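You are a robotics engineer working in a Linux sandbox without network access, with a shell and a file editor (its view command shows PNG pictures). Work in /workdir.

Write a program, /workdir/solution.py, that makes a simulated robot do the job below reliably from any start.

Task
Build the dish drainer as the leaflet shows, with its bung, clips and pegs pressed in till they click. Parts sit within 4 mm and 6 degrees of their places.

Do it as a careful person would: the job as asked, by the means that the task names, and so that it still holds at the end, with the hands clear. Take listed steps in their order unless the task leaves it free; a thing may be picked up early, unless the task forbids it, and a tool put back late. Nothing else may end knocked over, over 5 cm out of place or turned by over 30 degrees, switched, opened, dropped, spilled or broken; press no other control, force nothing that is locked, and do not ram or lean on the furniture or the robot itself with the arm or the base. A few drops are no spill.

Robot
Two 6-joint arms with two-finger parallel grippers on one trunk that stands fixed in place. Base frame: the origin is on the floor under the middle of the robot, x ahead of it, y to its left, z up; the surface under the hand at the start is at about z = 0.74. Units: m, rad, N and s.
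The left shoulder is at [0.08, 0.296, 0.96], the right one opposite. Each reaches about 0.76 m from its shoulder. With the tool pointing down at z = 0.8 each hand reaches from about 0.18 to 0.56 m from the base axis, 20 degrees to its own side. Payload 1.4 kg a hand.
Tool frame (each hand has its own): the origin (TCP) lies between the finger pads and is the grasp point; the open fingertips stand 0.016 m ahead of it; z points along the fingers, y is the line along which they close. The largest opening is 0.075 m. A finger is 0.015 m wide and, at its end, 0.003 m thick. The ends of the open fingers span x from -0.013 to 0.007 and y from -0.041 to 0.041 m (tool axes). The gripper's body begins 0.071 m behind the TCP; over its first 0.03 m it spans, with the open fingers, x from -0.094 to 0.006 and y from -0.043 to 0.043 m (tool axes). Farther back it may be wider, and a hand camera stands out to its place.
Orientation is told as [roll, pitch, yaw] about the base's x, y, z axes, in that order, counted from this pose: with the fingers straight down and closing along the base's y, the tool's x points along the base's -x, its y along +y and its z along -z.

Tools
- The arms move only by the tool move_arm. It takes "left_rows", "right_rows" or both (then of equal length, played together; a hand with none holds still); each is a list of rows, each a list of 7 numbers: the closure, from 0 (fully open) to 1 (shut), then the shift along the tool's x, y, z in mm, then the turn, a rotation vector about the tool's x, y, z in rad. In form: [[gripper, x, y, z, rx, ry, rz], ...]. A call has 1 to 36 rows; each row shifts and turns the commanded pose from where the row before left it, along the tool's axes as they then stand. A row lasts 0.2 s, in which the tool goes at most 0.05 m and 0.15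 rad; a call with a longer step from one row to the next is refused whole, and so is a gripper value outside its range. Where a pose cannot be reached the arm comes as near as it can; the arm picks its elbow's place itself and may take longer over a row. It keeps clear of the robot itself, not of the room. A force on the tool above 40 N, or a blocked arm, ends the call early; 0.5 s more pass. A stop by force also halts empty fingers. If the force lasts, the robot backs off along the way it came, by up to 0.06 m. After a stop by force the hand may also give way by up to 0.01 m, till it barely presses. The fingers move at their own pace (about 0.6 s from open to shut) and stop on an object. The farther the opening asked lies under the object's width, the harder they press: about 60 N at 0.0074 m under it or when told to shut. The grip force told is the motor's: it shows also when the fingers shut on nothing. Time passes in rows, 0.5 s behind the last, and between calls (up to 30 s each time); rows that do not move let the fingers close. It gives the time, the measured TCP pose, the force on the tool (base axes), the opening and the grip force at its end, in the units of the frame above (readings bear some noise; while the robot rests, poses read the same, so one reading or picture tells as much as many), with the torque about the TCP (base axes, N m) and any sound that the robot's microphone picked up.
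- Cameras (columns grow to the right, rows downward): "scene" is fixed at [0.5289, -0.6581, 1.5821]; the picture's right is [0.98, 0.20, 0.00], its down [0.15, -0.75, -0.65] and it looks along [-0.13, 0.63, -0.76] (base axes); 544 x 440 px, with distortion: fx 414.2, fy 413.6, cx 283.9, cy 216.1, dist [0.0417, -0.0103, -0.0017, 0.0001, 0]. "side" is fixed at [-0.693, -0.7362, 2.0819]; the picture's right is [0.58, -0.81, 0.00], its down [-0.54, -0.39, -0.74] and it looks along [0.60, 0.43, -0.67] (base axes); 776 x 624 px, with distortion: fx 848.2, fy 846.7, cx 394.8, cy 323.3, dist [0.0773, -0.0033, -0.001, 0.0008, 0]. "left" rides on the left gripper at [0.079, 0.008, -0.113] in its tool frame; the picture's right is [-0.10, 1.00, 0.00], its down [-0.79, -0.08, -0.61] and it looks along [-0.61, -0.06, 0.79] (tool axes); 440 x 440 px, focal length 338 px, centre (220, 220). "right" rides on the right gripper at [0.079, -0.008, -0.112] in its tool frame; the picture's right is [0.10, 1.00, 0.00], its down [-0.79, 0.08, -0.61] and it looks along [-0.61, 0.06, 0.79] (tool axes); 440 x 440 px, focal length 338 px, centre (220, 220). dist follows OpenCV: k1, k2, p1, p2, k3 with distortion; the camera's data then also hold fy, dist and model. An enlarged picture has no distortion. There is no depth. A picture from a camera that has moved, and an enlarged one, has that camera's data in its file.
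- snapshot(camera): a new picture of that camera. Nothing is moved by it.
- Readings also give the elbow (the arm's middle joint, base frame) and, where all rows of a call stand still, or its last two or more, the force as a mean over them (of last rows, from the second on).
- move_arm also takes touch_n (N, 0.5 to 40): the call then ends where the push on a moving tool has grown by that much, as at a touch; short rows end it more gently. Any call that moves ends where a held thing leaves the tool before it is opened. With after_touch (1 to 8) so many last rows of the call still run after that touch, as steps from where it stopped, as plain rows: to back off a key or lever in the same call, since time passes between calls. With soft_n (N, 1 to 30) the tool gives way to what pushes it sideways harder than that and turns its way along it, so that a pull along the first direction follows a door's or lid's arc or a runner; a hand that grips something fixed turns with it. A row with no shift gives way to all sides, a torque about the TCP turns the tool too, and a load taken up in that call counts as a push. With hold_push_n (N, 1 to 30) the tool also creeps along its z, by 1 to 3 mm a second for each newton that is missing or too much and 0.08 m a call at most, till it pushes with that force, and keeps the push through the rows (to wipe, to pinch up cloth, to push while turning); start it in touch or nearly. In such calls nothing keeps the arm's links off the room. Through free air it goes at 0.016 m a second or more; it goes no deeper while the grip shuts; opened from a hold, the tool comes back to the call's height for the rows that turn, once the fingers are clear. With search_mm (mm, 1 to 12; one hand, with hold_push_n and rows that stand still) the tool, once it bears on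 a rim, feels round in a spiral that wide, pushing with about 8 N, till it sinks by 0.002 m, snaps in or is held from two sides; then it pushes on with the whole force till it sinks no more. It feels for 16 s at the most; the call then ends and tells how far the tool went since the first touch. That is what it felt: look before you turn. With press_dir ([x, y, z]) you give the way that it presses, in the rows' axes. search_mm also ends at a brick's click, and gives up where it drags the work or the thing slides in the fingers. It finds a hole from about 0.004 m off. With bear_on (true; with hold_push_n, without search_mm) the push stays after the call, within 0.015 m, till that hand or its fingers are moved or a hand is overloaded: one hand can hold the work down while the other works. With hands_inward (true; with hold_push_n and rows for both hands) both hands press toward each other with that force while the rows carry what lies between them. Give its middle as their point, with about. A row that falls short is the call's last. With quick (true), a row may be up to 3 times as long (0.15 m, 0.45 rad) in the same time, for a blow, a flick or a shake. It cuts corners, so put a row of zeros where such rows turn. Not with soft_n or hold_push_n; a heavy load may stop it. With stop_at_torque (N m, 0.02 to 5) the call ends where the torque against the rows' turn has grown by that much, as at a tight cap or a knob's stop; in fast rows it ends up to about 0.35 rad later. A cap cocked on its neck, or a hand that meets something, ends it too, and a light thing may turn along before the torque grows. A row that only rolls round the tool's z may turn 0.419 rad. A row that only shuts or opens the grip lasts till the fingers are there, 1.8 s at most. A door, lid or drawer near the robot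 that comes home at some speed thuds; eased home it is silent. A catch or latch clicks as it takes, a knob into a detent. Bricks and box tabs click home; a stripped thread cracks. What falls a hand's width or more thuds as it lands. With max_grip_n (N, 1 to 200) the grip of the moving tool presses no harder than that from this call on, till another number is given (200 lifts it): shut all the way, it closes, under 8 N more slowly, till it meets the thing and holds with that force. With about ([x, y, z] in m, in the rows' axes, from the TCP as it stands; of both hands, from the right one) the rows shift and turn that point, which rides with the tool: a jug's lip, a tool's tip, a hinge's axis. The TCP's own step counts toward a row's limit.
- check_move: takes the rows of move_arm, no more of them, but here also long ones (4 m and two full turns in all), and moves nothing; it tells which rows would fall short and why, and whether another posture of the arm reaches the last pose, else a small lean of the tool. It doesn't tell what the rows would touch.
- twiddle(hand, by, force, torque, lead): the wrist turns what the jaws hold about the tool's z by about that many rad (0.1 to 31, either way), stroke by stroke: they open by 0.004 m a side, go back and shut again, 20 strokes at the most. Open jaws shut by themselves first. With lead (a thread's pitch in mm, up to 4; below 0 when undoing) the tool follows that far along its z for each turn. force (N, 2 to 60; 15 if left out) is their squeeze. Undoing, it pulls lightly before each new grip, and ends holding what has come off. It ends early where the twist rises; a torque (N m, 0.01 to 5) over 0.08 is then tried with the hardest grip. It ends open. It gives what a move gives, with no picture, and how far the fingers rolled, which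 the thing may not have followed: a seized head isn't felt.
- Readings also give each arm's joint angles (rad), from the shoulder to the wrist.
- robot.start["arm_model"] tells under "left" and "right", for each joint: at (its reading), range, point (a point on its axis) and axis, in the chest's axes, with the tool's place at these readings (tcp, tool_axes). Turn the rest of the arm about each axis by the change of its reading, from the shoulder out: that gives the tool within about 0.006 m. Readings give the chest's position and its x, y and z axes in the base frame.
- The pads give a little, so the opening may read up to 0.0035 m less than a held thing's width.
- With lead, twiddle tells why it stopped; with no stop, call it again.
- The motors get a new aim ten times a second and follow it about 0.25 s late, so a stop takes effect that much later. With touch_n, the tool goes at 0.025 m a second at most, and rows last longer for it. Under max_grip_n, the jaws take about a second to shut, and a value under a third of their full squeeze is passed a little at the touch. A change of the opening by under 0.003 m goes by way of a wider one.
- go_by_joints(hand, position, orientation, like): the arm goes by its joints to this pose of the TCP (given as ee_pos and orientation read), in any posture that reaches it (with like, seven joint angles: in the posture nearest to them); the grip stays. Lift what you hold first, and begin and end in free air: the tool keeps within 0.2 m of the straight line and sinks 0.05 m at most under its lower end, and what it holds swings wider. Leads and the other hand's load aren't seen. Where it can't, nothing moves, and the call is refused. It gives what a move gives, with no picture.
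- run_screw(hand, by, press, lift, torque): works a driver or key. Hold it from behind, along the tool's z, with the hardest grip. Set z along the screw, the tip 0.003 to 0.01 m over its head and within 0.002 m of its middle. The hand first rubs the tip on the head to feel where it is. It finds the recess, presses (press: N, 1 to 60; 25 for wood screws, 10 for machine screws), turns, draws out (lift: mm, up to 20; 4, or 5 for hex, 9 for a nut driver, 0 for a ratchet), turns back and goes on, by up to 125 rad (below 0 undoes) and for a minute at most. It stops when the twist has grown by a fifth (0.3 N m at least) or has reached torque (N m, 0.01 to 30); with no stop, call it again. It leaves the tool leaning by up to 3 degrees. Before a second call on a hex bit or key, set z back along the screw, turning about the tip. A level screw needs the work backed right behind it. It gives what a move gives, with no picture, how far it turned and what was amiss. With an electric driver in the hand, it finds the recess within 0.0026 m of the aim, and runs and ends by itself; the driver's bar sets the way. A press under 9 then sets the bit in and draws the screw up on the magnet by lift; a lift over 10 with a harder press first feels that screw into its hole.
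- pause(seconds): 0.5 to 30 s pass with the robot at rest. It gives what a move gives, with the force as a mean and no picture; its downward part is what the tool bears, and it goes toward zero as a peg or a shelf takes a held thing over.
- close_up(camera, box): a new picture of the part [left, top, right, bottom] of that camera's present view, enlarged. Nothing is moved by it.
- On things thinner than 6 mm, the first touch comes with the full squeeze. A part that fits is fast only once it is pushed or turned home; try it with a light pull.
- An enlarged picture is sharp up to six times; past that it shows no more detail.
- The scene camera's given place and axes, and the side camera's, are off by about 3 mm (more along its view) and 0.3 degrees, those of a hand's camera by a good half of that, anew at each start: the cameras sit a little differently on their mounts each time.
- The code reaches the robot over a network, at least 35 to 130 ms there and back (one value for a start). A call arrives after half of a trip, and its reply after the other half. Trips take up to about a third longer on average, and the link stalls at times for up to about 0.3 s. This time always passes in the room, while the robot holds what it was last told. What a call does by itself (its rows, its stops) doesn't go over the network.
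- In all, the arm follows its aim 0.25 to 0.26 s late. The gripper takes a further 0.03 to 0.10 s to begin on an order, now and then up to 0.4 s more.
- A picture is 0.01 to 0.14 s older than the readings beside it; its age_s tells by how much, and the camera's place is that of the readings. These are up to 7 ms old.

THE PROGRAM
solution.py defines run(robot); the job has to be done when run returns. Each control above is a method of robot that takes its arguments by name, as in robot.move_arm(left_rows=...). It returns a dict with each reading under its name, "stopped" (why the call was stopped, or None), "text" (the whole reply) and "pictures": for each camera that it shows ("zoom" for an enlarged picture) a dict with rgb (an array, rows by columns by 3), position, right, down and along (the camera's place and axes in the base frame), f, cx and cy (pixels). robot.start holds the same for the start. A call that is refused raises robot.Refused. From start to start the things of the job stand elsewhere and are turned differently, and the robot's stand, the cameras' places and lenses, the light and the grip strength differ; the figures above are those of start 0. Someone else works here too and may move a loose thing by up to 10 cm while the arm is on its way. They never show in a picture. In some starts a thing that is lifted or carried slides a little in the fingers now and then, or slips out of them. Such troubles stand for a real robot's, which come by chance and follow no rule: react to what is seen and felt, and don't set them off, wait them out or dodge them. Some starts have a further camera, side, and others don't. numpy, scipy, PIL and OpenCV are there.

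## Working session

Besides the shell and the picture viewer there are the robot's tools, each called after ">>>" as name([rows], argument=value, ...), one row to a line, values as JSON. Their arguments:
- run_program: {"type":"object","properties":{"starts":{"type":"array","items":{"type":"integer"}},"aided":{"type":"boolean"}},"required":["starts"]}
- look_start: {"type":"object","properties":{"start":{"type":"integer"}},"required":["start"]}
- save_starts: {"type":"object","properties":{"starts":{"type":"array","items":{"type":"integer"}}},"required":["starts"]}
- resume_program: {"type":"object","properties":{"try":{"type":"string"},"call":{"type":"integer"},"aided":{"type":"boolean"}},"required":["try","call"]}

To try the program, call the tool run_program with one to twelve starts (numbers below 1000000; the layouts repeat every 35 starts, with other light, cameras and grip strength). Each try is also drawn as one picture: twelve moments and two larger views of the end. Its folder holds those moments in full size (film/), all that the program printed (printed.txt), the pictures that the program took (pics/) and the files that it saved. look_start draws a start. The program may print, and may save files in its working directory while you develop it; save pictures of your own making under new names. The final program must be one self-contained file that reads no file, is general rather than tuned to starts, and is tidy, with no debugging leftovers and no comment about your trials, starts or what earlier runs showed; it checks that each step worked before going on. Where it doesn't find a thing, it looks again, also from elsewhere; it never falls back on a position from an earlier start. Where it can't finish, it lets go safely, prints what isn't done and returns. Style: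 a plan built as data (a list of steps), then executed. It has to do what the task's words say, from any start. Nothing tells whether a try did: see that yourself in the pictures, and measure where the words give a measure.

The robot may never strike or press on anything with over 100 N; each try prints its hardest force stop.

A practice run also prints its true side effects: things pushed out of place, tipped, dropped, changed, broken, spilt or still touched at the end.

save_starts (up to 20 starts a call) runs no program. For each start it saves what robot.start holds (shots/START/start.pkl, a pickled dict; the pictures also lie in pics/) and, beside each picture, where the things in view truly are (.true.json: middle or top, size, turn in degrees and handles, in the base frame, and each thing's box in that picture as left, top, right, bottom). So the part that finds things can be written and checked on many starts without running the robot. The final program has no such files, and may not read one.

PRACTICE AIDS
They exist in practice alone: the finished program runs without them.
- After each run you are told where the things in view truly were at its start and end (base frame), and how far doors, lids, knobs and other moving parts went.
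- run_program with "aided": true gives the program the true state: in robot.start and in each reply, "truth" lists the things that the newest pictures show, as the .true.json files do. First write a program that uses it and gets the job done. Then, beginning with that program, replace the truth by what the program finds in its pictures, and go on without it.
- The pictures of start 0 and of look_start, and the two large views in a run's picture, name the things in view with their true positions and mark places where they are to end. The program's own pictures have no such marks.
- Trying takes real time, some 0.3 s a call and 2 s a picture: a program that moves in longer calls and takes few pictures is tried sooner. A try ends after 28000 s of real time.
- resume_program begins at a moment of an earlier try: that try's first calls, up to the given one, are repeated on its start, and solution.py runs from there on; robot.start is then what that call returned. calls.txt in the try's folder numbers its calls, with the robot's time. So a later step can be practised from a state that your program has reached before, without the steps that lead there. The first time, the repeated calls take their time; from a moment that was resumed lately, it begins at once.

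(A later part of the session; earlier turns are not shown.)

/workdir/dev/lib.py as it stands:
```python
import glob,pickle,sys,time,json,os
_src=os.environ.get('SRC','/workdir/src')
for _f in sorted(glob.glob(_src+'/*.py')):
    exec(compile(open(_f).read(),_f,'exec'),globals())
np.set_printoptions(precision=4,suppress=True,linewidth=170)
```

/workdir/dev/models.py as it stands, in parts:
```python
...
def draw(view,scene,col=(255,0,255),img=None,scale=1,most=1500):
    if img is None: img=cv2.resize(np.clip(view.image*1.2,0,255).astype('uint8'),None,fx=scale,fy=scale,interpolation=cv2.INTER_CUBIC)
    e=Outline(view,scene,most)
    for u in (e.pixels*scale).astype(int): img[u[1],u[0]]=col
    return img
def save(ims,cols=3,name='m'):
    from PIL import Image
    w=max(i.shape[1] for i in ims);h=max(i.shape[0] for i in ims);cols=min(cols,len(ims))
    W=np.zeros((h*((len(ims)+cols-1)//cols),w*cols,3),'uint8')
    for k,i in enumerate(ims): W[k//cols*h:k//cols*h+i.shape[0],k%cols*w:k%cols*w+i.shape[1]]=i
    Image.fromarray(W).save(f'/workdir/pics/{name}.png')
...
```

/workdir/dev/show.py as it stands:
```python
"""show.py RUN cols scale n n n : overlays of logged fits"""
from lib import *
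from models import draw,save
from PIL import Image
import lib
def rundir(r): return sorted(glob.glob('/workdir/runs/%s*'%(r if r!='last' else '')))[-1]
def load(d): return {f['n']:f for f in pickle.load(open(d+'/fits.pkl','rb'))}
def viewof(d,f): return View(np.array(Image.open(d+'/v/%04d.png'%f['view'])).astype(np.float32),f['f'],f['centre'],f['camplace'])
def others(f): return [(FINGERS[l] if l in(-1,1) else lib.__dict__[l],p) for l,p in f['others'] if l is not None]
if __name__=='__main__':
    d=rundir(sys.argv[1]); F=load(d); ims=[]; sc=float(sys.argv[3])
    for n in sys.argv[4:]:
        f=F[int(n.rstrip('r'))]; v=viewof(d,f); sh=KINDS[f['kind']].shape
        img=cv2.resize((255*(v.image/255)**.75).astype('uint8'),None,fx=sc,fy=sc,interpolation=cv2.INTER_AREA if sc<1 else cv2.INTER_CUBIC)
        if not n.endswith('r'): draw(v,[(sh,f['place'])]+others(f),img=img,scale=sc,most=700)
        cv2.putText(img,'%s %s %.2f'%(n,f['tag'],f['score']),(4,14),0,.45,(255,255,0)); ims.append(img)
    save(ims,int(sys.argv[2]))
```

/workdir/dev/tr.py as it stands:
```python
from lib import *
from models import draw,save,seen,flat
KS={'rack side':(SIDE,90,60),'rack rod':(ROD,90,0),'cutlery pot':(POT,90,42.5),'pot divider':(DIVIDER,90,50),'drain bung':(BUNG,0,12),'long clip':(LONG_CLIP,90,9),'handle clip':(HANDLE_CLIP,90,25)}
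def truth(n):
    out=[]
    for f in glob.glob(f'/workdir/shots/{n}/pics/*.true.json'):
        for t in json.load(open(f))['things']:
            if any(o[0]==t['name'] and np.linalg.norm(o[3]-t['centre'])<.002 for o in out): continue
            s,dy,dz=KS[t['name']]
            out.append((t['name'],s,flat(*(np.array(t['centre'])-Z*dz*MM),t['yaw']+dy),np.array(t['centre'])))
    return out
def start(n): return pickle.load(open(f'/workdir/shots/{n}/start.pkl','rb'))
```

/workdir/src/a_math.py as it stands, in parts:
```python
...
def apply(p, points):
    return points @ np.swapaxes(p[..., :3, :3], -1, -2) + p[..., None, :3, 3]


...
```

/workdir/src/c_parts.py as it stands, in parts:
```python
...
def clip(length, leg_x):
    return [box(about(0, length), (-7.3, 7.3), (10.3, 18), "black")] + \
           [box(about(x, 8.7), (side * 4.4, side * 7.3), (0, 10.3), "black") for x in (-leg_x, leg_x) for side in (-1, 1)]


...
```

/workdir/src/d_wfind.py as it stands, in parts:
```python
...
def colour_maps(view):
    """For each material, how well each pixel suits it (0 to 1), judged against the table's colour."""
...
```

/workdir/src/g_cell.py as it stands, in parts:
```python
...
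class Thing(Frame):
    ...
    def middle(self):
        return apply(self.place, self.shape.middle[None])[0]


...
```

```bash
cd /workdir; cat > dev/cmp.py <<'EOF'
from tr import *
M={'rack side':'side','rack rod':'rod','cutlery pot':'pot','pot divider':'divider','drain bung':'bung','long clip':'long clip','handle clip':'handle clip'}
for d in sorted(glob.glob('/workdir/runs/*'))[-int(sys.argv[1]):]:
    n=int(d.split('start')[-1])%35; C=pickle.load(open(d+'/cell.pkl','rb')); T=truth(n)
    E=[(k,apply(p,KINDS[k].shape.middle[None])[0]) for k,p in C['things'] if k in M.values()]
    D=[]
    for k,p in E:
        c=[t[3] for t in T if M[t[0]]==k]
        D.append(min((p-x for x in c),key=np.linalg.norm) if c else np.zeros(3))
    m=np.median(D,0); L=open(d+'/log.txt').read().strip().split('\n')
    print(d[-12:],'gauge',(m*1e3).round(1),'odd',[(k,((x-m)*1e3).round().tolist()) for (k,p),x in zip(E,D) if np.linalg.norm(x-m)>.004],[l for l in L if 'missing' in l],L[-1])
EOF
cd dev; python cmp.py 4
```

```text
s/010_start1 gauge [-3.2 -3.  -0.5] odd [('pot', [-0.0, -4.0, -2.0]), ('handle clip', [-67.0, 40.0, 0.0])] ["[94] missing ['long_clip1', 'rod5', 'rod6']"] [94] real time 255 cpu 32
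/010_start10 gauge [-3.8 -1.2 -0.2] odd [('pot', [0.0, 2.0, -4.0])] ['[75] missing []'] [75] real time 206 cpu 25
s/010_start4 gauge [ 0.4 -3.9 -0.8] odd [] ["[109] missing ['rod4', 'rod5', 'rod6']"] [109] real time 319 cpu 41
s/010_start6 gauge [-7.3 -5.6  0.4] odd [] ["[138] missing ['cradle0', 'rod0', 'rod1', 'rod2', 'rod3', 'rod4', 'rod5', 'rod6']"] [138] real time 362 cpu 57
```

```bash
cd /workdir && grep -h -A1 -E ">>|clip|rod[56]" runs/010_start1/log.txt | grep -v '^--' | cut -c1-220 | sed -e ':a;N;$!ba;s/\n\[[0-9]*\] *likeness/ L/g' | cut -c1-200| awk '{if($2=="fit") print $1,$3,$4,$5,$6,$7,$9,$(NF-1),$NF; else print}' | head -40; echo; for s in 4 6; do sed -e ':a;N;$!ba;s/\n\[[0-9]*\] *likeness/ L/g' runs/010_start$s/log.txt | grep -E "cradle|rod" | awk '{if($2=="fit") printf "%s %s %s %s %s %s %s| ", $3,$4,$5,$6,$7,$(NF-1),$NF}' | cut -c1-2200; echo; done
```

```text
[11] 22 scene rod5 0.05 459 2.1 -0. -0.]
[12] 23 side tray0 0.78 500 1.3 -0.3 0.3]
[47] 37 scene handle_clip0 0.60 500 1.4 L 0.76
[48] 38 scene handle_clip1 0.66 500 0.8 L 0.80
[49] 39 scene long_clip0 0.57 477 1.0 L 0.79
[50] 40 scene long_clip1 0.39 500 0.5 1.4 -0.8]
[51] 41 scene long_clip1 0.28 500 3.6 8. ]
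[52] 42 scene long_clip1 0.47 500 2.7 L 0.22
[53] 43 scene long_clip1 0.43 100 2.5 L -0.11
[54] 44 scene rod5 0.39 500 0.6 0.3 0.2]
[56] 45 scene pot0 0.82 500 1.3 0.4 -3.3]
[57] 46 scene long_clip1 0.14 87 0.8 -4.7 2.7]
[58] 47 scene long_clip1 0.09 34 0.5 -2. ]
[59] 48 scene long_clip1 0.19 87 1.6 -1.8 -4.2]
[60] 49 scene rod5 0.60 28 0.3 L 0.04
[62] 50 scene rod5 0.56 500 3.2 L 0.08
[63] 51 scene rod5 0.57 500 0.5 L 0.40
[64] 52 scene rod5 0.42 500 1.5 L -0.25
[65] 53 scene rod5 0.40 500 1.0 -0.2 0.1]
[66] 54 scene rod5 0.42 500 1.6 L -0.16
[68] 55 side long_clip1 0.37 411 3.6 2. ]
[69] 56 side long_clip1 0.62 304 3.2 L 0.40
[70] 57 side rod5 0.22 500 0.5 -0. 0.2]
[72] 58 side long_clip1 0.07 353 2.6 1.3 -1.6]
[73] 59 side long_clip1 0.41 77 2.8 1.3 -0.7]
[74] 60 side long_clip1 0.51 500 3.8 L -0.18
[75] 61 side long_clip1 0.34 500 3.2 -4.7 3.8]
[76] 62 side rod5 0.40 500 2.6 2.5 0.8]
[78] 63 side long_clip1 0.39 500 4.5 1.6 -20.8]
[79] 64 side rod5 0.24 500 1.2 -0.4 0.2]
[80] 65 side rod5 0.55 500 1.8 L -0.23
[81] 66 side rod5 0.22 500 1.3 0.1 0.2]
[82] 67 side rod5 0.56 419 6.2 L -0.41
[83] 68 side rod5 0.53 431 1.3 L -0.30
[86] 69 left long_clip1 0.20 455 0.8 -0.3 3.9]
[87] 70 left long_clip1 0.42 301 1.6 0.2 1.6]
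[90] 71 left long_clip1 0.56 500 2.2 L -0.05
[91] 72 left long_clip1 0.88 444 1.8 L -0.14
[92] 73 left long_clip1 0.00 0 0.0 0. 0.]
[94]    >> ["right hand out of reach, approached as far as the arm can: row 6 (row 6: the arm would meet the robot's body; short by 0.009 m and 0.017 rad)"]

7 scene cradle0 0.50 500 L 0.61| 18 scene cradle0 0.46 500 0. 0.]| 19 scene rod0 0.43 328 0.1 0.1]| 20 scene rod1 0.38 390 0. 0.1]| 21 scene rod1 0.41 379 0. 0.1]| 22 scene rod1 0.42 376 -0. 0.1]| 23 scene rod2 0.47 374 -0. 0.1]| 24 scene rod3 0.50 371 -0. 0.1]| 25 scene rod4 0.06 365 0. 0.2]| 29 side cradle0 0.35 500 -0. ]| 33 left cradle0 0.54 448 0.1 0.3]| 42 scene rod4 0.20 247 0.1 4.5]| 44 scene rod4 0.31 482 0.1 -2.1]| 45 scene rod4 0.38 500 4.6 0.3]| 46 scene rod4 0.49 476 L 0.16| 47 scene rod4 0.24 338 0. -0.7]| 48 scene rod4 0.31 500 0. 2.]| 49 scene rod4 0.39 293 1. ]| 56 side rod4 0.33 473 -1.3 1.7]| 57 side rod4 0.13 207 -10. ]| 60 side rod4 0.49 500 L -0.37| 61 side rod4 0.37 500 -1.6 -2.5]| 62 side rod4 0.31 500 -1.3 1.4]| 63 side rod4 0.30 500 0.2 0.1]| 64 side rod4 0.54 500 L -0.04| 65 side rod4 0.28 500 8. -0.6]| 66 side rod4 0.39 500 0.3 1.8]| 67 side rod4 0.27 500 -0.2 -0.2]| 69 left rod4 0.35 500 0.8 0.6]| 70 left rod4 0.35 500 -4.8 0.3]| 71 left rod4 0.33 482 0. 0.4]| 72 left rod4 0.31 415 -1.1 0.9]| 73 left rod4 0.22 500 5.4 0.3]| 74 left rod4 0.24 487 2.9 -0.7]| 

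4 scene cradle0 0.51 500 L 0.40| 5 scene cradle0 0.14 500 0.2 8.3]| 35 scene rod0 0.44 500 L -0.60| 36 scene rod0 0.19 500 -4.5 9.3]| 37 scene rod0 0.33 500 1.7 -7.6]| 38 scene rod0 0.22 475 2.1 -10.1]| 39 scene rod0 0.30 500 -0. -9.1]| 40 scene rod0 0.10 162 -0.1 -4.9]| 41 scene rod0 0.11 209 -0.1 -1.5]| 42 scene rod0 0.17 500 -0. -3.7]| 47 scene rod0 0.54 500 L -0.46| 48 scene rod0 0.44 500 L 0.02| 49 scene rod0 0.49 500 L -0.50| 50 scene rod0 0.44 500 L -0.55| 51 scene rod0 0.38 500 -0. 4.4]| 52 scene rod0 0.46 500 L -0.50| 53 scene rod0 0.50 500 L -0.53| 54 scene rod0 0.51 500 L -0.62| 55 scene rod0 0.23 500 0. 3.9]| 56 scene rod0 0.39 500 -0.6 -0.5]| 58 side rod0 0.42 500 0.5 -7.5]| 59 side rod0 0.33 428 -0.9 -6.3]| 60 side rod0 0.16 485 -6. ]| 61 side rod0 0.33 500 -3.8 3.1]| 62 side rod0 0.29 500 0.1 -3.1]| 63 side rod0 0.16 471 2. -5.9]| 64 side rod0 0.47 500 L 0.23| 65 side rod0 0.35 500 0. -0.8]| 66 side rod0 0.38 500 -0.4 -0.9]| 67 side rod0 0.65 43 L -0.77| 68 side rod0 0.23 500 0.2 -0.5]| 69 side rod0 0.35 500 3.3 -0.9]| 70 side rod0 0.55 500 L 0.39| 71 side rod0 0.34 450 0. -5.5]| 72 left rod0 0.38 500 0.2 0.2]| 73 left rod0 0.39 500 1. ]| 74 left rod0 0.31 500 0.4 1.9]| 75 left rod0 0.52 500 L -0.50| 76 left rod0 0.30 500 -0.2 0.6]| 77 left rod0 0.32 500 -0.1 1.7]| 78 left rod0 0.43 334 L -0.35| 79 left rod0 0.29 500 0.2 1.1]| 80 left rod0 0.30 484 0.2 1.5]| 81 left rod0 0.46 500 L -0.47| 82 left rod0 0.45 500 L -0.58| 83 left rod0 0.45 500 L -0.52| 84 left rod0 0.38 500 -0.3 0.7]| 85 left rod0 0.52 500 L -0.48| 86 left rod0 0.56 500 L -0.49| 87 left rod0 0.35 500 -0.2 1.1]| 88 left rod0 0.32 328 -0.9 0.5]| 89 left rod0 0.32 500 -0.2 0.8]| 90 left rod0 0.39 442 -2.4 -2.8]| 91 left rod0 0.26 500 -6. ]| 
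```

```bash
cd /workdir/dev && cat > t_map.py <<'EOF'
from show import *
ims=[]
for a in sys.argv[1:]:
    r,n=a.split(':'); d=rundir(r); f=load(d)[int(n)]; v=viewof(d,f); m=colour_maps(v)
    img=(255*(v.image/255)**.75).astype('uint8'); draw(v,[(KINDS[f['kind']].shape,f['place'])]+others(f),img=img,most=300)
    col={'table':(0,160,0),'wood':(200,120,0),'blue':(0,0,255),'steel':(255,255,255),'black':(-120,-255,-120)}
    c=np.clip(sum(m[k][...,None]*np.array(x) for k,x in col.items()),0,255).astype('uint8')
    ims.append(cv2.resize(np.vstack([img,c]),None,fx=.7,fy=.7,interpolation=cv2.INTER_AREA))
save(ims,4)
EOF
python t_map.py 010_start1:38 010_start1:44 010_start4:20 010_start6:4
```

```text
(no output)
```

View /workdir/pics/m.png

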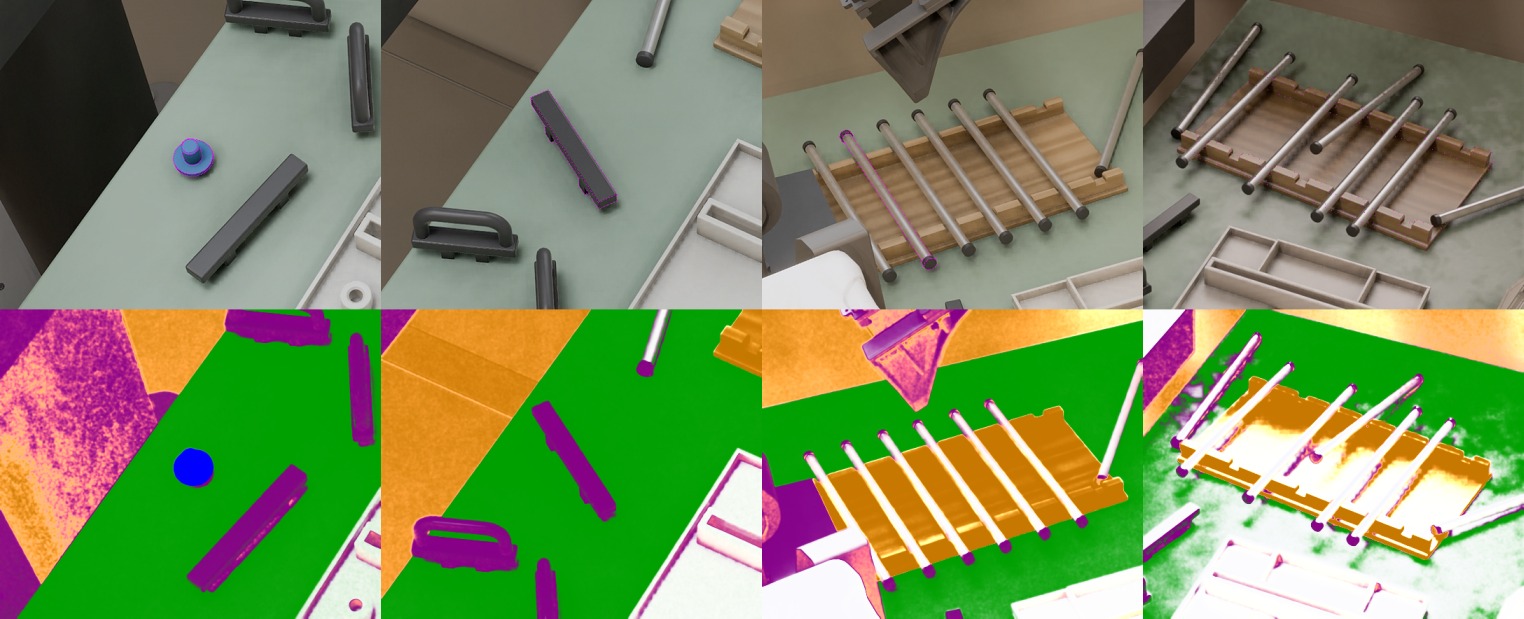

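```bash
cd /workdir && ls && wc -l src/*.py dev/*.py && cat src/a_math.py src/b_geom.py
```

```text
dev
pics
runs
shots
solution.py
src
start0
   198 src/a_math.py
    98 src/b_geom.py
    93 src/c_parts.py
    60 src/c_qkinds.py
   227 src/d_vision.py
    79 src/d_wfind.py
   145 src/e_belief.py
   151 src/f_arm.py
   164 src/g_cell.py
    74 src/h_space.py
   117 src/i_survey.py
   107 dev/base.py
    11 dev/cmp.py
    74 dev/darm.py
    55 dev/devrun.py
     9 dev/ed.py
     5 dev/lib.py
   133 dev/models.py
    14 dev/mont.py
    17 dev/show.py
    25 dev/t_b1.py
    30 dev/t_cal.py
    26 dev/t_find.py
     9 dev/t_map.py
    12 dev/tr.py
  1933 total
import itertools
from dataclasses import dataclass, field
from functools import cached_property

import cv2
import numpy as np
from scipy.spatial import ConvexHull
from scipy.spatial.transform import Rotation

MM = 1e-3
DEG = np.pi / 180
X, Y, Z = np.eye(3)
HANDS = ("left", "right")
FINGERS_DOWN = np.diag([-1.0, 1.0, -1.0])


# ---------------------------------------------------------------- poses

def unit(v):
    return v / np.maximum(np.linalg.norm(v, axis=-1, keepdims=True), 1e-12)


def rot(vector):
    return Rotation.from_rotvec(vector).as_matrix()


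def rotvec(matrix):
    return Rotation.from_matrix(matrix).as_rotvec()


def pose(place=(0, 0, 0), turn=np.eye(3)):
    """A 4 x 4 pose, or a stack of them."""
    place, turn = np.asarray(place, float), np.asarray(turn, float)
    out = np.zeros(np.broadcast_shapes(place.shape[:-1], turn.shape[:-2]) + (4, 4))
    out[..., :3, :3], out[..., :3, 3], out[..., 3, 3] = turn, place, 1
    return out


def at_mm(x, y, z):
    return pose(np.array([x, y, z]) * MM)


def inverse(p):
    back = np.swapaxes(p[..., :3, :3], -1, -2)
    return pose(-(back @ p[..., :3, 3:])[..., 0], back)


def apply(p, points):
    return points @ np.swapaxes(p[..., :3, :3], -1, -2) + p[..., None, :3, 3]


def shifted(p, step):
    return pose(p[..., :3, 3] + step, p[..., :3, :3])


def nudged(p, twist):
    """The pose after a small shift and turn given in its own axes."""
    return p @ pose(twist[:3], rot(twist[3:]))


def difference(a, b):
    """The twist in a's axes that takes a to b."""
    d = inverse(a) @ b
    return np.r_[d[:3, 3], rotvec(d[:3, :3])]


def blend(a, b, share):
    return nudged(a, difference(a, b) * share)


def carry_twist(p):
    """Maps a twist in the axes of pose p to one in the axes of p's parent."""
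    out = np.zeros((6, 6))
    out[:3, :3] = out[3:, 3:] = p[:3, :3]
    out[:3, 3:] = np.cross(p[:3, 3], p[:3, :3].T).T
    return out


def spread(shift_mm, turn_deg):
    """A twist covariance from standard deviations."""
    return np.diag(np.r_[np.ones(3) * shift_mm * MM, np.ones(3) * turn_deg * DEG] ** 2)


def level(x, y, z=0.0, yaw=0.0):
    return pose((x, y, z), rot(Z * yaw))


def distance(a, b):
    return np.linalg.norm(a[..., :3, 3] - b[..., :3, 3], axis=-1)


def angle(a, b):
    return np.arccos(np.clip(((a[..., :3, :3] * b[..., :3, :3]).sum((-1, -2)) - 1) / 2, -1, 1))


def heading(p):
    return np.arctan2(p[1, 0], p[0, 0])


# ---------------------------------------------------------------- arm kinematics

class Kinematics:
    """Six joints: a swivel, three parallel pitch joints, a wrist swing and a roll."""

    JOINTS = [0, 1, 3, 4, 5, 6]

    def __init__(self, model, chest):
        self.zero = np.array(model["at"])[self.JOINTS]
        self.limits = np.array(model["range"])[self.JOINTS]
        self.points = apply(chest, np.array(model["point"])[self.JOINTS])
        self.axes = unit(np.array(model["axis"])[self.JOINTS] @ chest[:3, :3].T)
        self.tool = chest @ pose(model["tcp"], rot(rotvec(np.array(model["tool_axes"]).T)))
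        self.base = self.points[0]
        self.signs = np.sign([self.axes[0] @ Z, self.axes[4] @ np.cross(self.tool[:3, 2], self.axes[1]),
                              self.axes[5] @ self.tool[:3, 2]])
        self.wrist = self.points[5] + self.axes[5] * ((self.points[4] - self.points[5]) @ self.axes[5])
        self.wrist_in_tool = apply(inverse(self.tool), self.wrist[None])[0]
        radial = np.cross(self.axes[1], Z)
        self.flat = [(p - self.base) @ (radial + 1j * Z) for p in (*self.points[1:4], self.wrist)]
        self.angles0 = self._angles(self.tool)[0]

    def _angles(self, tool):
        """Swivel, summed pitch, swing and roll of tool poses, and the wrist in the arm's plane."""
        wrist = tool[..., :3, :3] @ self.wrist_in_tool + tool[..., :3, 3] - self.base
        radial = unit(wrist * [1, 1, 0])
        across = np.cross(Z, radial)
        along, tool_x, tool_y = tool[..., :3, 2], tool[..., :3, 0], tool[..., :3, 1]
        swing_axis = unit(np.cross(along, across))

        def dot(a, b):
            return (a * b).sum(-1)

        angles = np.stack([np.arctan2(radial[..., 1], radial[..., 0]),
                           np.arctan2(-swing_axis[..., 2], dot(swing_axis, radial)),
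                           np.arcsin(np.clip(dot(along, across), -1, 1)),
                           np.arctan2(dot(swing_axis, tool_y), -dot(swing_axis, tool_x))], -1)
        return angles, dot(wrist, radial) + 1j * wrist[..., 2]

    def solve(self, tool):
        """Joint angles for tool poses; the elbow comes out straight where a pose is too far away."""
        angles, wrist = self._angles(tool)
        swivel, pitch, swing, roll = np.moveaxis(angles - self.angles0, -1, 0)
        shoulder, elbow, knuckle, wrist0 = self.flat
        reach = wrist - (wrist0 - knuckle) * np.exp(-1j * pitch) - shoulder
        upper, fore = elbow - shoulder, knuckle - elbow
        cosine = (abs(reach) ** 2 - abs(upper) ** 2 - abs(fore) ** 2) / (2 * abs(upper) * abs(fore))
        second = np.arccos(np.clip(cosine, -1, 1)) + np.angle(fore / upper)
        first = -np.angle(reach / (upper + fore * np.exp(-1j * second)))
        return self.zero + np.stack([self.signs[0] * swivel, first, second, pitch - first - second,
                                     self.signs[1] * swing, self.signs[2] * roll], -1)

    def room(self, q):
        """How far (rad) postures stay from the joints' limits and from a stretched elbow."""
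        shoulder, elbow, knuckle, _ = self.flat
        bend = q[..., 2] - self.zero[2] - np.angle((knuckle - elbow) / (elbow - shoulder))
        return np.minimum(np.minimum(q - self.limits[:, 0], self.limits[:, 1] - q).min(-1), bend - 0.3)

    def links(self, q):
        """How each link has moved from the model's own posture."""
        q, out = np.asarray(q, float), []
        for i in range(6):
            turn = rot((q[..., i] - self.zero[i])[..., None] * self.axes[i])
            step = pose(self.points[i] - turn @ self.points[i], turn)
            out.append(out[-1] @ step if out else step)
        return out

    def forward(self, q):
        return self.links(q)[-1] @ self.tool

    def skeleton(self, q):
        """Shoulder, elbow, last pitch joint and wrist."""
        links = self.links(q)
        spots = zip(links[1:5], (*self.points[1:4], self.wrist))
        return np.stack([link[..., :3, :3] @ p + link[..., :3, 3] for link, p in spots], -2)

    def gravity(self, q):
        """The torque (N m) that the arm's own weight puts on each joint."""
        spots, tool = self.skeleton(q), self.forward(q)
        weights = [(1, 1.2, spots[..., 0:2, :].mean(-2)), (2, 0.9, spots[..., 1:3, :].mean(-2)),
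                   (3, 0.45, spots[..., 3, :]), (4, 0.95, (tool @ [-0.042, 0, -0.112, 1])[..., :3])]
        torques = []
        for i, link in enumerate(self.links(q)):
            point, axis = (link @ np.r_[self.points[i], 1])[..., :3], link[..., :3, :3] @ self.axes[i]
            lever = sum((mass * (middle - point) for last, mass, middle in weights if last >= i), 0 * point)
            torques.append((np.cross(lever, -9.81 * Z) * axis).sum(-1))
        return np.stack(torques, -1)

    def jacobian(self, q):
        """Twist in tool axes for each joint."""
        links = self.links(q)
        back = inverse(links[-1] @ self.tool)
        columns = []
        for link, point, axis in zip(links, self.points, self.axes):
            seen = back @ link
            turned = seen[:3, :3] @ axis
            columns.append(np.r_[np.cross(apply(seen, point[None])[0], turned), turned])
        return np.array(columns).T


# ---------------------------------------------------------------- shapes

COLOURS = {
    "table": (105, 128, 98), "plastic": (190, 180, 168), "hole": (75, 70, 65), "brown": (112, 88, 68),
    "wood": (165, 120, 75), "black": (42, 39, 38), "steel": (85, 82, 78), "blue": (25, 75, 135),
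    "robot": (38, 35, 33), "paper": (200, 192, 182),
}


class Solid:
    """A convex piece, from its corners in mm."""

    def __init__(self, corners, colour):
        self.corners = np.array(corners, float) * MM
        self.material, self.colour = colour, np.array(COLOURS[colour], float)
        hull = ConvexHull(self.corners)
        self.triangles = hull.simplices
        self.planes = hull.equations[np.unique(hull.equations.round(5) + 0.0, axis=0, return_index=True)[1]]
        self.low, self.high = self.corners.min(0), self.corners.max(0)
        normals = hull.equations[:, :3]
        self.edges = [(np.delete(hull.simplices[i], k), normals[i], normals[j])
                      for i, row in enumerate(hull.neighbors) for k, j in enumerate(row)
                      if i < j and normals[i] @ normals[j] < 0.9999]


class Shape:
    """A rigid thing made of convex pieces."""

    def __init__(self, solids, grain=3):
        self.solids, self.grain = solids, grain * MM
        self.corners = np.vstack([s.corners for s in solids])
        firsts = np.cumsum([0] + [len(s.corners) for s in solids])
        self.ends = np.array([e[0] + first for s, first in zip(solids, firsts) for e in s.edges])
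        self.faces = np.array([e[1:] for s in solids for e in s.edges])
        self.sharp = (self.faces[:, 0] * self.faces[:, 1]).sum(1) < 0.8
        self.low, self.high = self.corners.min(0), self.corners.max(0)
        self.middle = (self.low + self.high) / 2
        self.frame = np.array(list(itertools.product(*zip(self.low, self.high))))

    @cached_property
    def skin(self):
        """Points all over its faces, about a grain apart."""
        step = self.grain
        points = []
        for a, b, c in np.vstack([s.corners[s.triangles] for s in self.solids]):
            a, b, c = np.roll([a, b, c], -np.linalg.norm([b - c, c - a, a - b], axis=1).argmin(), 0)
            down, over = (np.linspace(0, 1, int(np.linalg.norm(v) / step * 1.5) + 2) for v in (b - a, c - b))
            points.append((a + down[:, None, None] * (b - a + over[:, None] * (c - b))).reshape(-1, 3))
        points = np.vstack([self.corners] + points)
        cells = np.floor((points - self.low) / step).astype(int) @ [1, 1 << 12, 1 << 24]
        return points[np.unique(cells, return_index=True)[1]]

    def distance(self, points, within):
        """How far points (in its own axes) are from it, a little underrated and capped."""
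        out = np.full(len(points), within)
        near = np.flatnonzero(((points > self.low - within) & (points < self.high + within)).all(1))
        for s in self.solids if len(near) else ():
            inside = near[((points[near] > s.low - within) & (points[near] < s.high + within)).all(1)]
            gaps = (points[inside] @ s.planes[:, :3].T + s.planes[:, 3]).max(1)
            out[inside] = np.minimum(out[inside], gaps)
        return out


def box(xs, ys, zs, colour):
    return Solid(list(itertools.product(xs, ys, zs)), colour)


def about(middle, size):
    return middle - size / 2, middle + size / 2


def turned(profile, colour, centre=(0, 0, 0), axis=Z, sides=24):
    """A convex body of revolution from (place along the axis, diameter) pairs."""
    u = unit(np.cross(axis, X if abs(axis[0]) < 0.9 else Y))
    angles = np.arange(sides)[:, None] * 2 * np.pi / sides
    ring = np.cos(angles) * u + np.sin(angles) * np.cross(axis, u)
    return Solid(np.vstack([centre + axis * h + (ring * d / 2 if d else 0) for h, d in profile]), colour)


def bar(a, b, radius, colour):
    """A blunt rod round the stretch from a to b."""
    length = np.linalg.norm(b - a)
    profile = [(-radius, radius), (-radius / 2, 2 * radius), (length + radius / 2, 2 * radius), (length + radius, radius)]
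    return turned(profile, colour, a, unit(b - a), sides=8)


def walls(middle, inner, thick, zs, colour):
    """Four walls round a rectangular opening."""
    (x0, x1), (y0, y1) = about(middle[0], inner[0]), about(middle[1], inner[1])
    return [box((x0 - thick, x1 + thick), ys, zs, colour) for ys in ((y0 - thick, y0), (y1, y1 + thick))] + \
           [box(xs, (y0, y1), zs, colour) for xs in ((x0 - thick, x0), (x1, x1 + thick))]


def socket(x, y, zs, outer, inner, colour):
    return [turned([(zs[0], outer), (zs[1], outer)], colour, (x, y, 0)),
            turned([(zs[0], 0), (zs[1] + 0.02, inner)], "hole", (x, y, 0))]
```

```bash
cd /workdir && cat src/c_parts.py src/c_qkinds.py
```

```text
# ---------------------------------------------------------------- the kit, in mm
# Each part has its origin at the middle of its foot and lies as in the finished drainer:
# x from the low end of the sides to the high end, y from the pegs to the pot.

FLOOR = 2.5
SLOT_Y, SLOT_TOP = 105, 24
SOCKET_Y, SOCKET_XS, SOCKET_TOP = -147.1, (75, 25, -25, -75), 15.5
DRAIN_X, DRAIN_TOP = -45, 8.5
POCKET_Y, POCKET_TOP = 145.5, 16.5
LOW_NOTCHES, LOW_BED, LOW_TOP = (1.1, -25, -51.1, -77.2), 36, 49
HIGH_NOTCHES, HIGH_BED, HIGH_TOP = (78.3, 54.3, 30.3), 107, 120
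BOARD, CRADLE_ROD_Z = 8, 21
HOLDER_SLOTS, HOLDER_PEGS, HOLDER_PEG_Y, HOLDER_DIVIDER = (65, 0), (82.5, 27.5, -27.5, -82.5), -69.6, (-160, -60)


def comb(ends, notches, bed, top):
    """The teeth of a side, their corners chamfered."""
    marks = [ends[0], *(x for notch in sorted(notches) for x in about(notch, 11)), ends[1]]
    return [Solid([(x, y, z) for y in (-4, 4) for x, z in
                   ((a, bed), (b, bed), (a, top - 1.6), (b, top - 1.6),
                    (a + 1.6 * (a != ends[0]), top), (b - 1.6 * (b != ends[1]), top))], "brown")
            for a, b in zip(marks[::2], marks[1::2])]


def clip(length, leg_x):
    return [box(about(0, length), (-7.3, 7.3), (10.3, 18), "black")] + \
           [box(about(x, 8.7), (side * 4.4, side * 7.3), (0, 10.3), "black") for x in (-leg_x, leg_x) for side in (-1, 1)]


def handle():
    path = [(29.1, 18, 0)] + [(17.4 + 11.7 * np.cos(a), 33 + 11.7 * np.sin(a), a) for a in np.linspace(0, np.pi / 2, 4)]
    path += [(-x, z, np.pi - a) for x, z, a in path[::-1]]
    angles = np.arange(12)[:, None] * np.pi / 6
    rings = [(x, 0, z) + 4.9 * (np.cos(angles) * (np.cos(a), 0, np.sin(a)) + np.sin(angles) * Y) for x, z, a in path]
    return [Solid(np.vstack(pair), "black") for pair in zip(rings, rings[1:])]


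TRAY = Shape([box((-105, 105), (-176.1, 176.1), (0, FLOOR), "plastic"),
              *walls((0, 0), (204, 346.2), 3, (FLOOR, 11.2), "plastic"),
              *(w for y in (SLOT_Y, -SLOT_Y) for w in walls((0, y), (181.2, 9.1), 4.6, (FLOOR, SLOT_TOP), "plastic")),
              *(s for x in SOCKET_XS for s in socket(x, SOCKET_Y, (FLOOR, SOCKET_TOP), 19.5, 8.4, "plastic")),
              *socket(DRAIN_X, 0, (FLOOR, DRAIN_TOP), 29.5, 16.5, "plastic"),
              *walls((0, POCKET_Y), (97.5, 47.6), 2.8, (FLOOR, POCKET_TOP), "plastic")], 4)
HOLDER = Shape([box((-199, 102), (-100, 90), (0, BOARD), "wood"),
                *(w for y in HOLDER_SLOTS for w in walls((0, y), (182, 9.5), 4.7, (BOARD, 22.6), "wood")),
                *(turned([(BOARD, 21.8), (21, 21.8)], "wood", (x, HOLDER_PEG_Y, 0)) for x in HOLDER_PEGS),
                *walls(HOLDER_DIVIDER, (4.5, 41), 3.5, (BOARD, 23), "wood")], 5)
CRADLE = Shape([box((-147.3, 147.3), (-80, 80), (0, BOARD), "wood"),
                *(box((-145, 145), about(y, 10), (BOARD, 16.5), "wood") for y in (-70, 70)),
                *(box(np.clip(about(x, 26), -145, 145), about(y, 10), (16.5, 23.5), "wood")
                  for x in range(-140, 141, 40) for y in (-70, 70))], 5)
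SIDE = Shape([box((-90, 90), (-4, 4), (0, LOW_BED), "brown"), box((18.4, 90), (-4, 4), (LOW_BED, HIGH_BED), "brown"),
              *comb((-90, 18.4), LOW_NOTCHES, LOW_BED, LOW_TOP), *comb((18.4, 90), HIGH_NOTCHES, HIGH_BED, HIGH_TOP)])
ROD = Shape([turned([(-110.5, 10), (110.5, 10)], "steel", axis=Y),
             *(turned([(end * 110.5, 13), (end * 115.5, 13)], "black", axis=Y) for end in (-1, 1))])
LONG_CLIP = Shape(clip(104, 25.6))
HANDLE_CLIP = Shape(clip(72, 12.1) + handle())
BUNG = Shape([turned([(0, 16), (6.2, 16)], "blue"), turned([(6.2, 26), (9, 26)], "blue"),
              turned([(9, 12), (23, 12), (24, 10)], "blue")])
PEG = Shape([turned([(0, 8), (13, 8)], "brown"), turned([(13, 15), (16, 15)], "brown"),
             turned([(16, 12), (95.3, 12), (100, 7.3)], "brown")])
POT = Shape([box((-48, 48), (-23, 23), (0, 3), "plastic"), *walls((0, 0), (90.2, 40.2), 2.9, (3, 84.5), "plastic"),
             *(box((a * 2.2, a * 5.9), (b * 16.3, b * 20.1), (3, 80.7), "plastic") for a in (-1, 1) for b in (-1, 1))])
DIVIDER = Shape([box((-1.5, 1.5), (-19.5, 19.5), (0, 100), "black")])


# ---------------------------------------------------------------- the gripper, in tool axes

def finger(side):
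    """A finger, its pad lying in the plane y = 0."""
    tip, knee, root, top = ([(x, side * y, z) for x in xs for y in ys] for z, xs, ys in (
        (16, (-6.5, 6.2), (0, 2.7)), (-7.5, (-27, 6.2), (0.4, 6.3)),
        (-50.5, (-68, 6.6), (4.4, 23.6)), (-58, (-74, 6.6), (4.4, 24))))
    return Shape([Solid(tip + knee, "robot"), Solid(knee + root, "robot"), Solid(root + top, "robot"),
                  box((-97, -60), (side * 4, side * 24), (-67, -50), "robot"),
                  box((-94, 6.6), (-side * 38, side * 24), (-68, -58), "robot")])


FINGERS = {side: finger(side) for side in (-1, 1)}
PALM = Shape([box((-94, 6), (-43, 43), (-85, -68), "robot"), box((-95, -75), (-15, 15), (-107, -84), "robot"),
              turned([(-85, 58), (-200, 58)], "robot", (-44, 0, 0), sides=12)], 8)
HAND_CAMERA = Shape([box((72, 101), (-21, 21), (-136, -107), "robot"), box((-20, 80), (-12, 12), (-135, -112), "robot")], 8)


# ---------------------------------------------------------------- the surroundings

TABLE_Z = 0.74
TABLE = Shape([box((-1500, 1500), (-1500, 1500), (-40, 0), "table")])
LEAFLET = Shape([Solid([(x + t, y, z) for x, z in ((0, 0), (153, 260)) for y in (-207, 207) for t in (0, 3)], "plastic"),
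                 box((3, 190), (-205, 205), (0, 1), "plastic")], 8)
TRUNK = Shape([box((-70, 168), (-445, 445), (795, 858), "robot"), turned([(858, 70), (1600, 70)], "robot", (-45, 0, 0), sides=8)], 15)
WALL = Shape([box((0, 900), (45, 50), (700, 1400), "robot"), box((-100, 650), (-50, 50), (1140, 1260), "robot")], 20)

# ---------------------------------------------------------------- kinds of things and ways to hold them

PAD = at_mm(0, 0, 9)


@dataclass
class Grip:
    place: np.ndarray  # the tool's pose in the part's axes
    width: float
    cost: float


def grips(spots, closing, width, tilts, both_ways=False):
    """Grips from above with the pads at (x, y, z, cost) spots, leaning about the line along which they close."""
    return [Grip(at_mm(x, y, z) @ pose(turn=np.c_[np.cross(way, -Z), way, -Z] @ rot(Y * tilt * DEG)) @ inverse(PAD),
                 width * MM, cost + (tilt / 50) ** 2)
            for x, y, z, cost in spots for tilt in tilts for way in (closing, -closing)[:1 + both_ways]]


def turns(axis, step):
    return pose(turn=rot(np.arange(0, 360, step)[:, None] * DEG * axis))


@dataclass(eq=False)
class Kind:
    name: str
    shape: Shape
    colour: str
    count: int = 1
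    twins: np.ndarray = field(default_factory=lambda: turns(Z, 360))  # the turns that leave it looking the same
    grips: list = field(default_factory=list)
    axis: np.ndarray = None  # if it is round
    sunk: float = 0.0  # how deep it sits in its seat


TILTS = (-25, -12, 0, 10, 20, 30, 40, 50, 60)
KINDS = {kind.name: kind for kind in (
    Kind("tray", TRAY, "plastic"),
    Kind("leaflet", LEAFLET, "plastic"),
    Kind("holder", HOLDER, "wood"),
    Kind("cradle", CRADLE, "wood", 1, turns(Z, 180)),
    Kind("side", SIDE, "brown", 2, sunk=22 * MM, grips=grips(
        [(30, 0, 94, 0), (42, 0, 100, 0.2), (30, 0, 75, 0.2), (0, 0, 33, 0.6), (-35, 0, 33, 3), (72, 0, 97, 2.5)],
        Y, 8, TILTS, True)),
    Kind("peg", PEG, "brown", 4, turns(Z, 15), grips([(0, 0, 80, 0), (0, 0, 60, 0.1)], Y, 12, TILTS), Z, 13 * MM),
    Kind("divider", DIVIDER, "black", 1, turns(Z, 180), sunk=80 * MM, grips=grips(
        [(0, 0, 93, 0), (0, 0, 60, 0.5), (0, 0, 42, 0.6)], X, 3, (-45, -35) + TILTS)),
    Kind("pot", POT, "plastic", 1, turns(Z, 180), sunk=14 * MM, grips=[
        *grips([(0, 0, 70, 0), (25, 0, 70, 0.5), (-25, 0, 70, 0.5)], Y, 46, TILTS),
        *grips([(x, 21.5, 73, 1) for x in (-26, 26)], Y, 2.9, TILTS[:-3], True),
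        *grips([(46.5, 0, 73, 1.2)], X, 2.9, TILTS[:-3], True)]),
    Kind("bung", BUNG, "blue", 1, turns(Z, 15), grips([(0, 0, 18, 0), (0, 0, 20.5, 0.2)], Y, 12, TILTS), Z, 6 * MM),
    Kind("handle clip", HANDLE_CLIP, "black", 2, turns(Z, 180), sunk=10 * MM, grips=grips(
        [(0, 0, 18, 0), (0, 0, 20, 0.3), (12, 0, 19, 0.5), (-12, 0, 19, 0.5)], Y, 14.6, TILTS)),
    Kind("long clip", LONG_CLIP, "black", 2, turns(Z, 180), sunk=10 * MM, grips=grips(
        [(0, 0, 18, 0), (0, 0, 20, 0.3), (20, 0, 19, 0.6), (-20, 0, 19, 0.6)], Y, 14.6, TILTS)),
    Kind("rod", ROD, "steel", 7, (turns(Z, 180)[:, None] @ turns(Y, 10)).reshape(-1, 4, 4), grips(
        [(0, y, 1.5, (y / 40) ** 2) for y in (0, -20, 20, -40, 40)], X, 10, (-30, -15, 0, 15, 30, 45)), Y, 13 * MM),
)}
```

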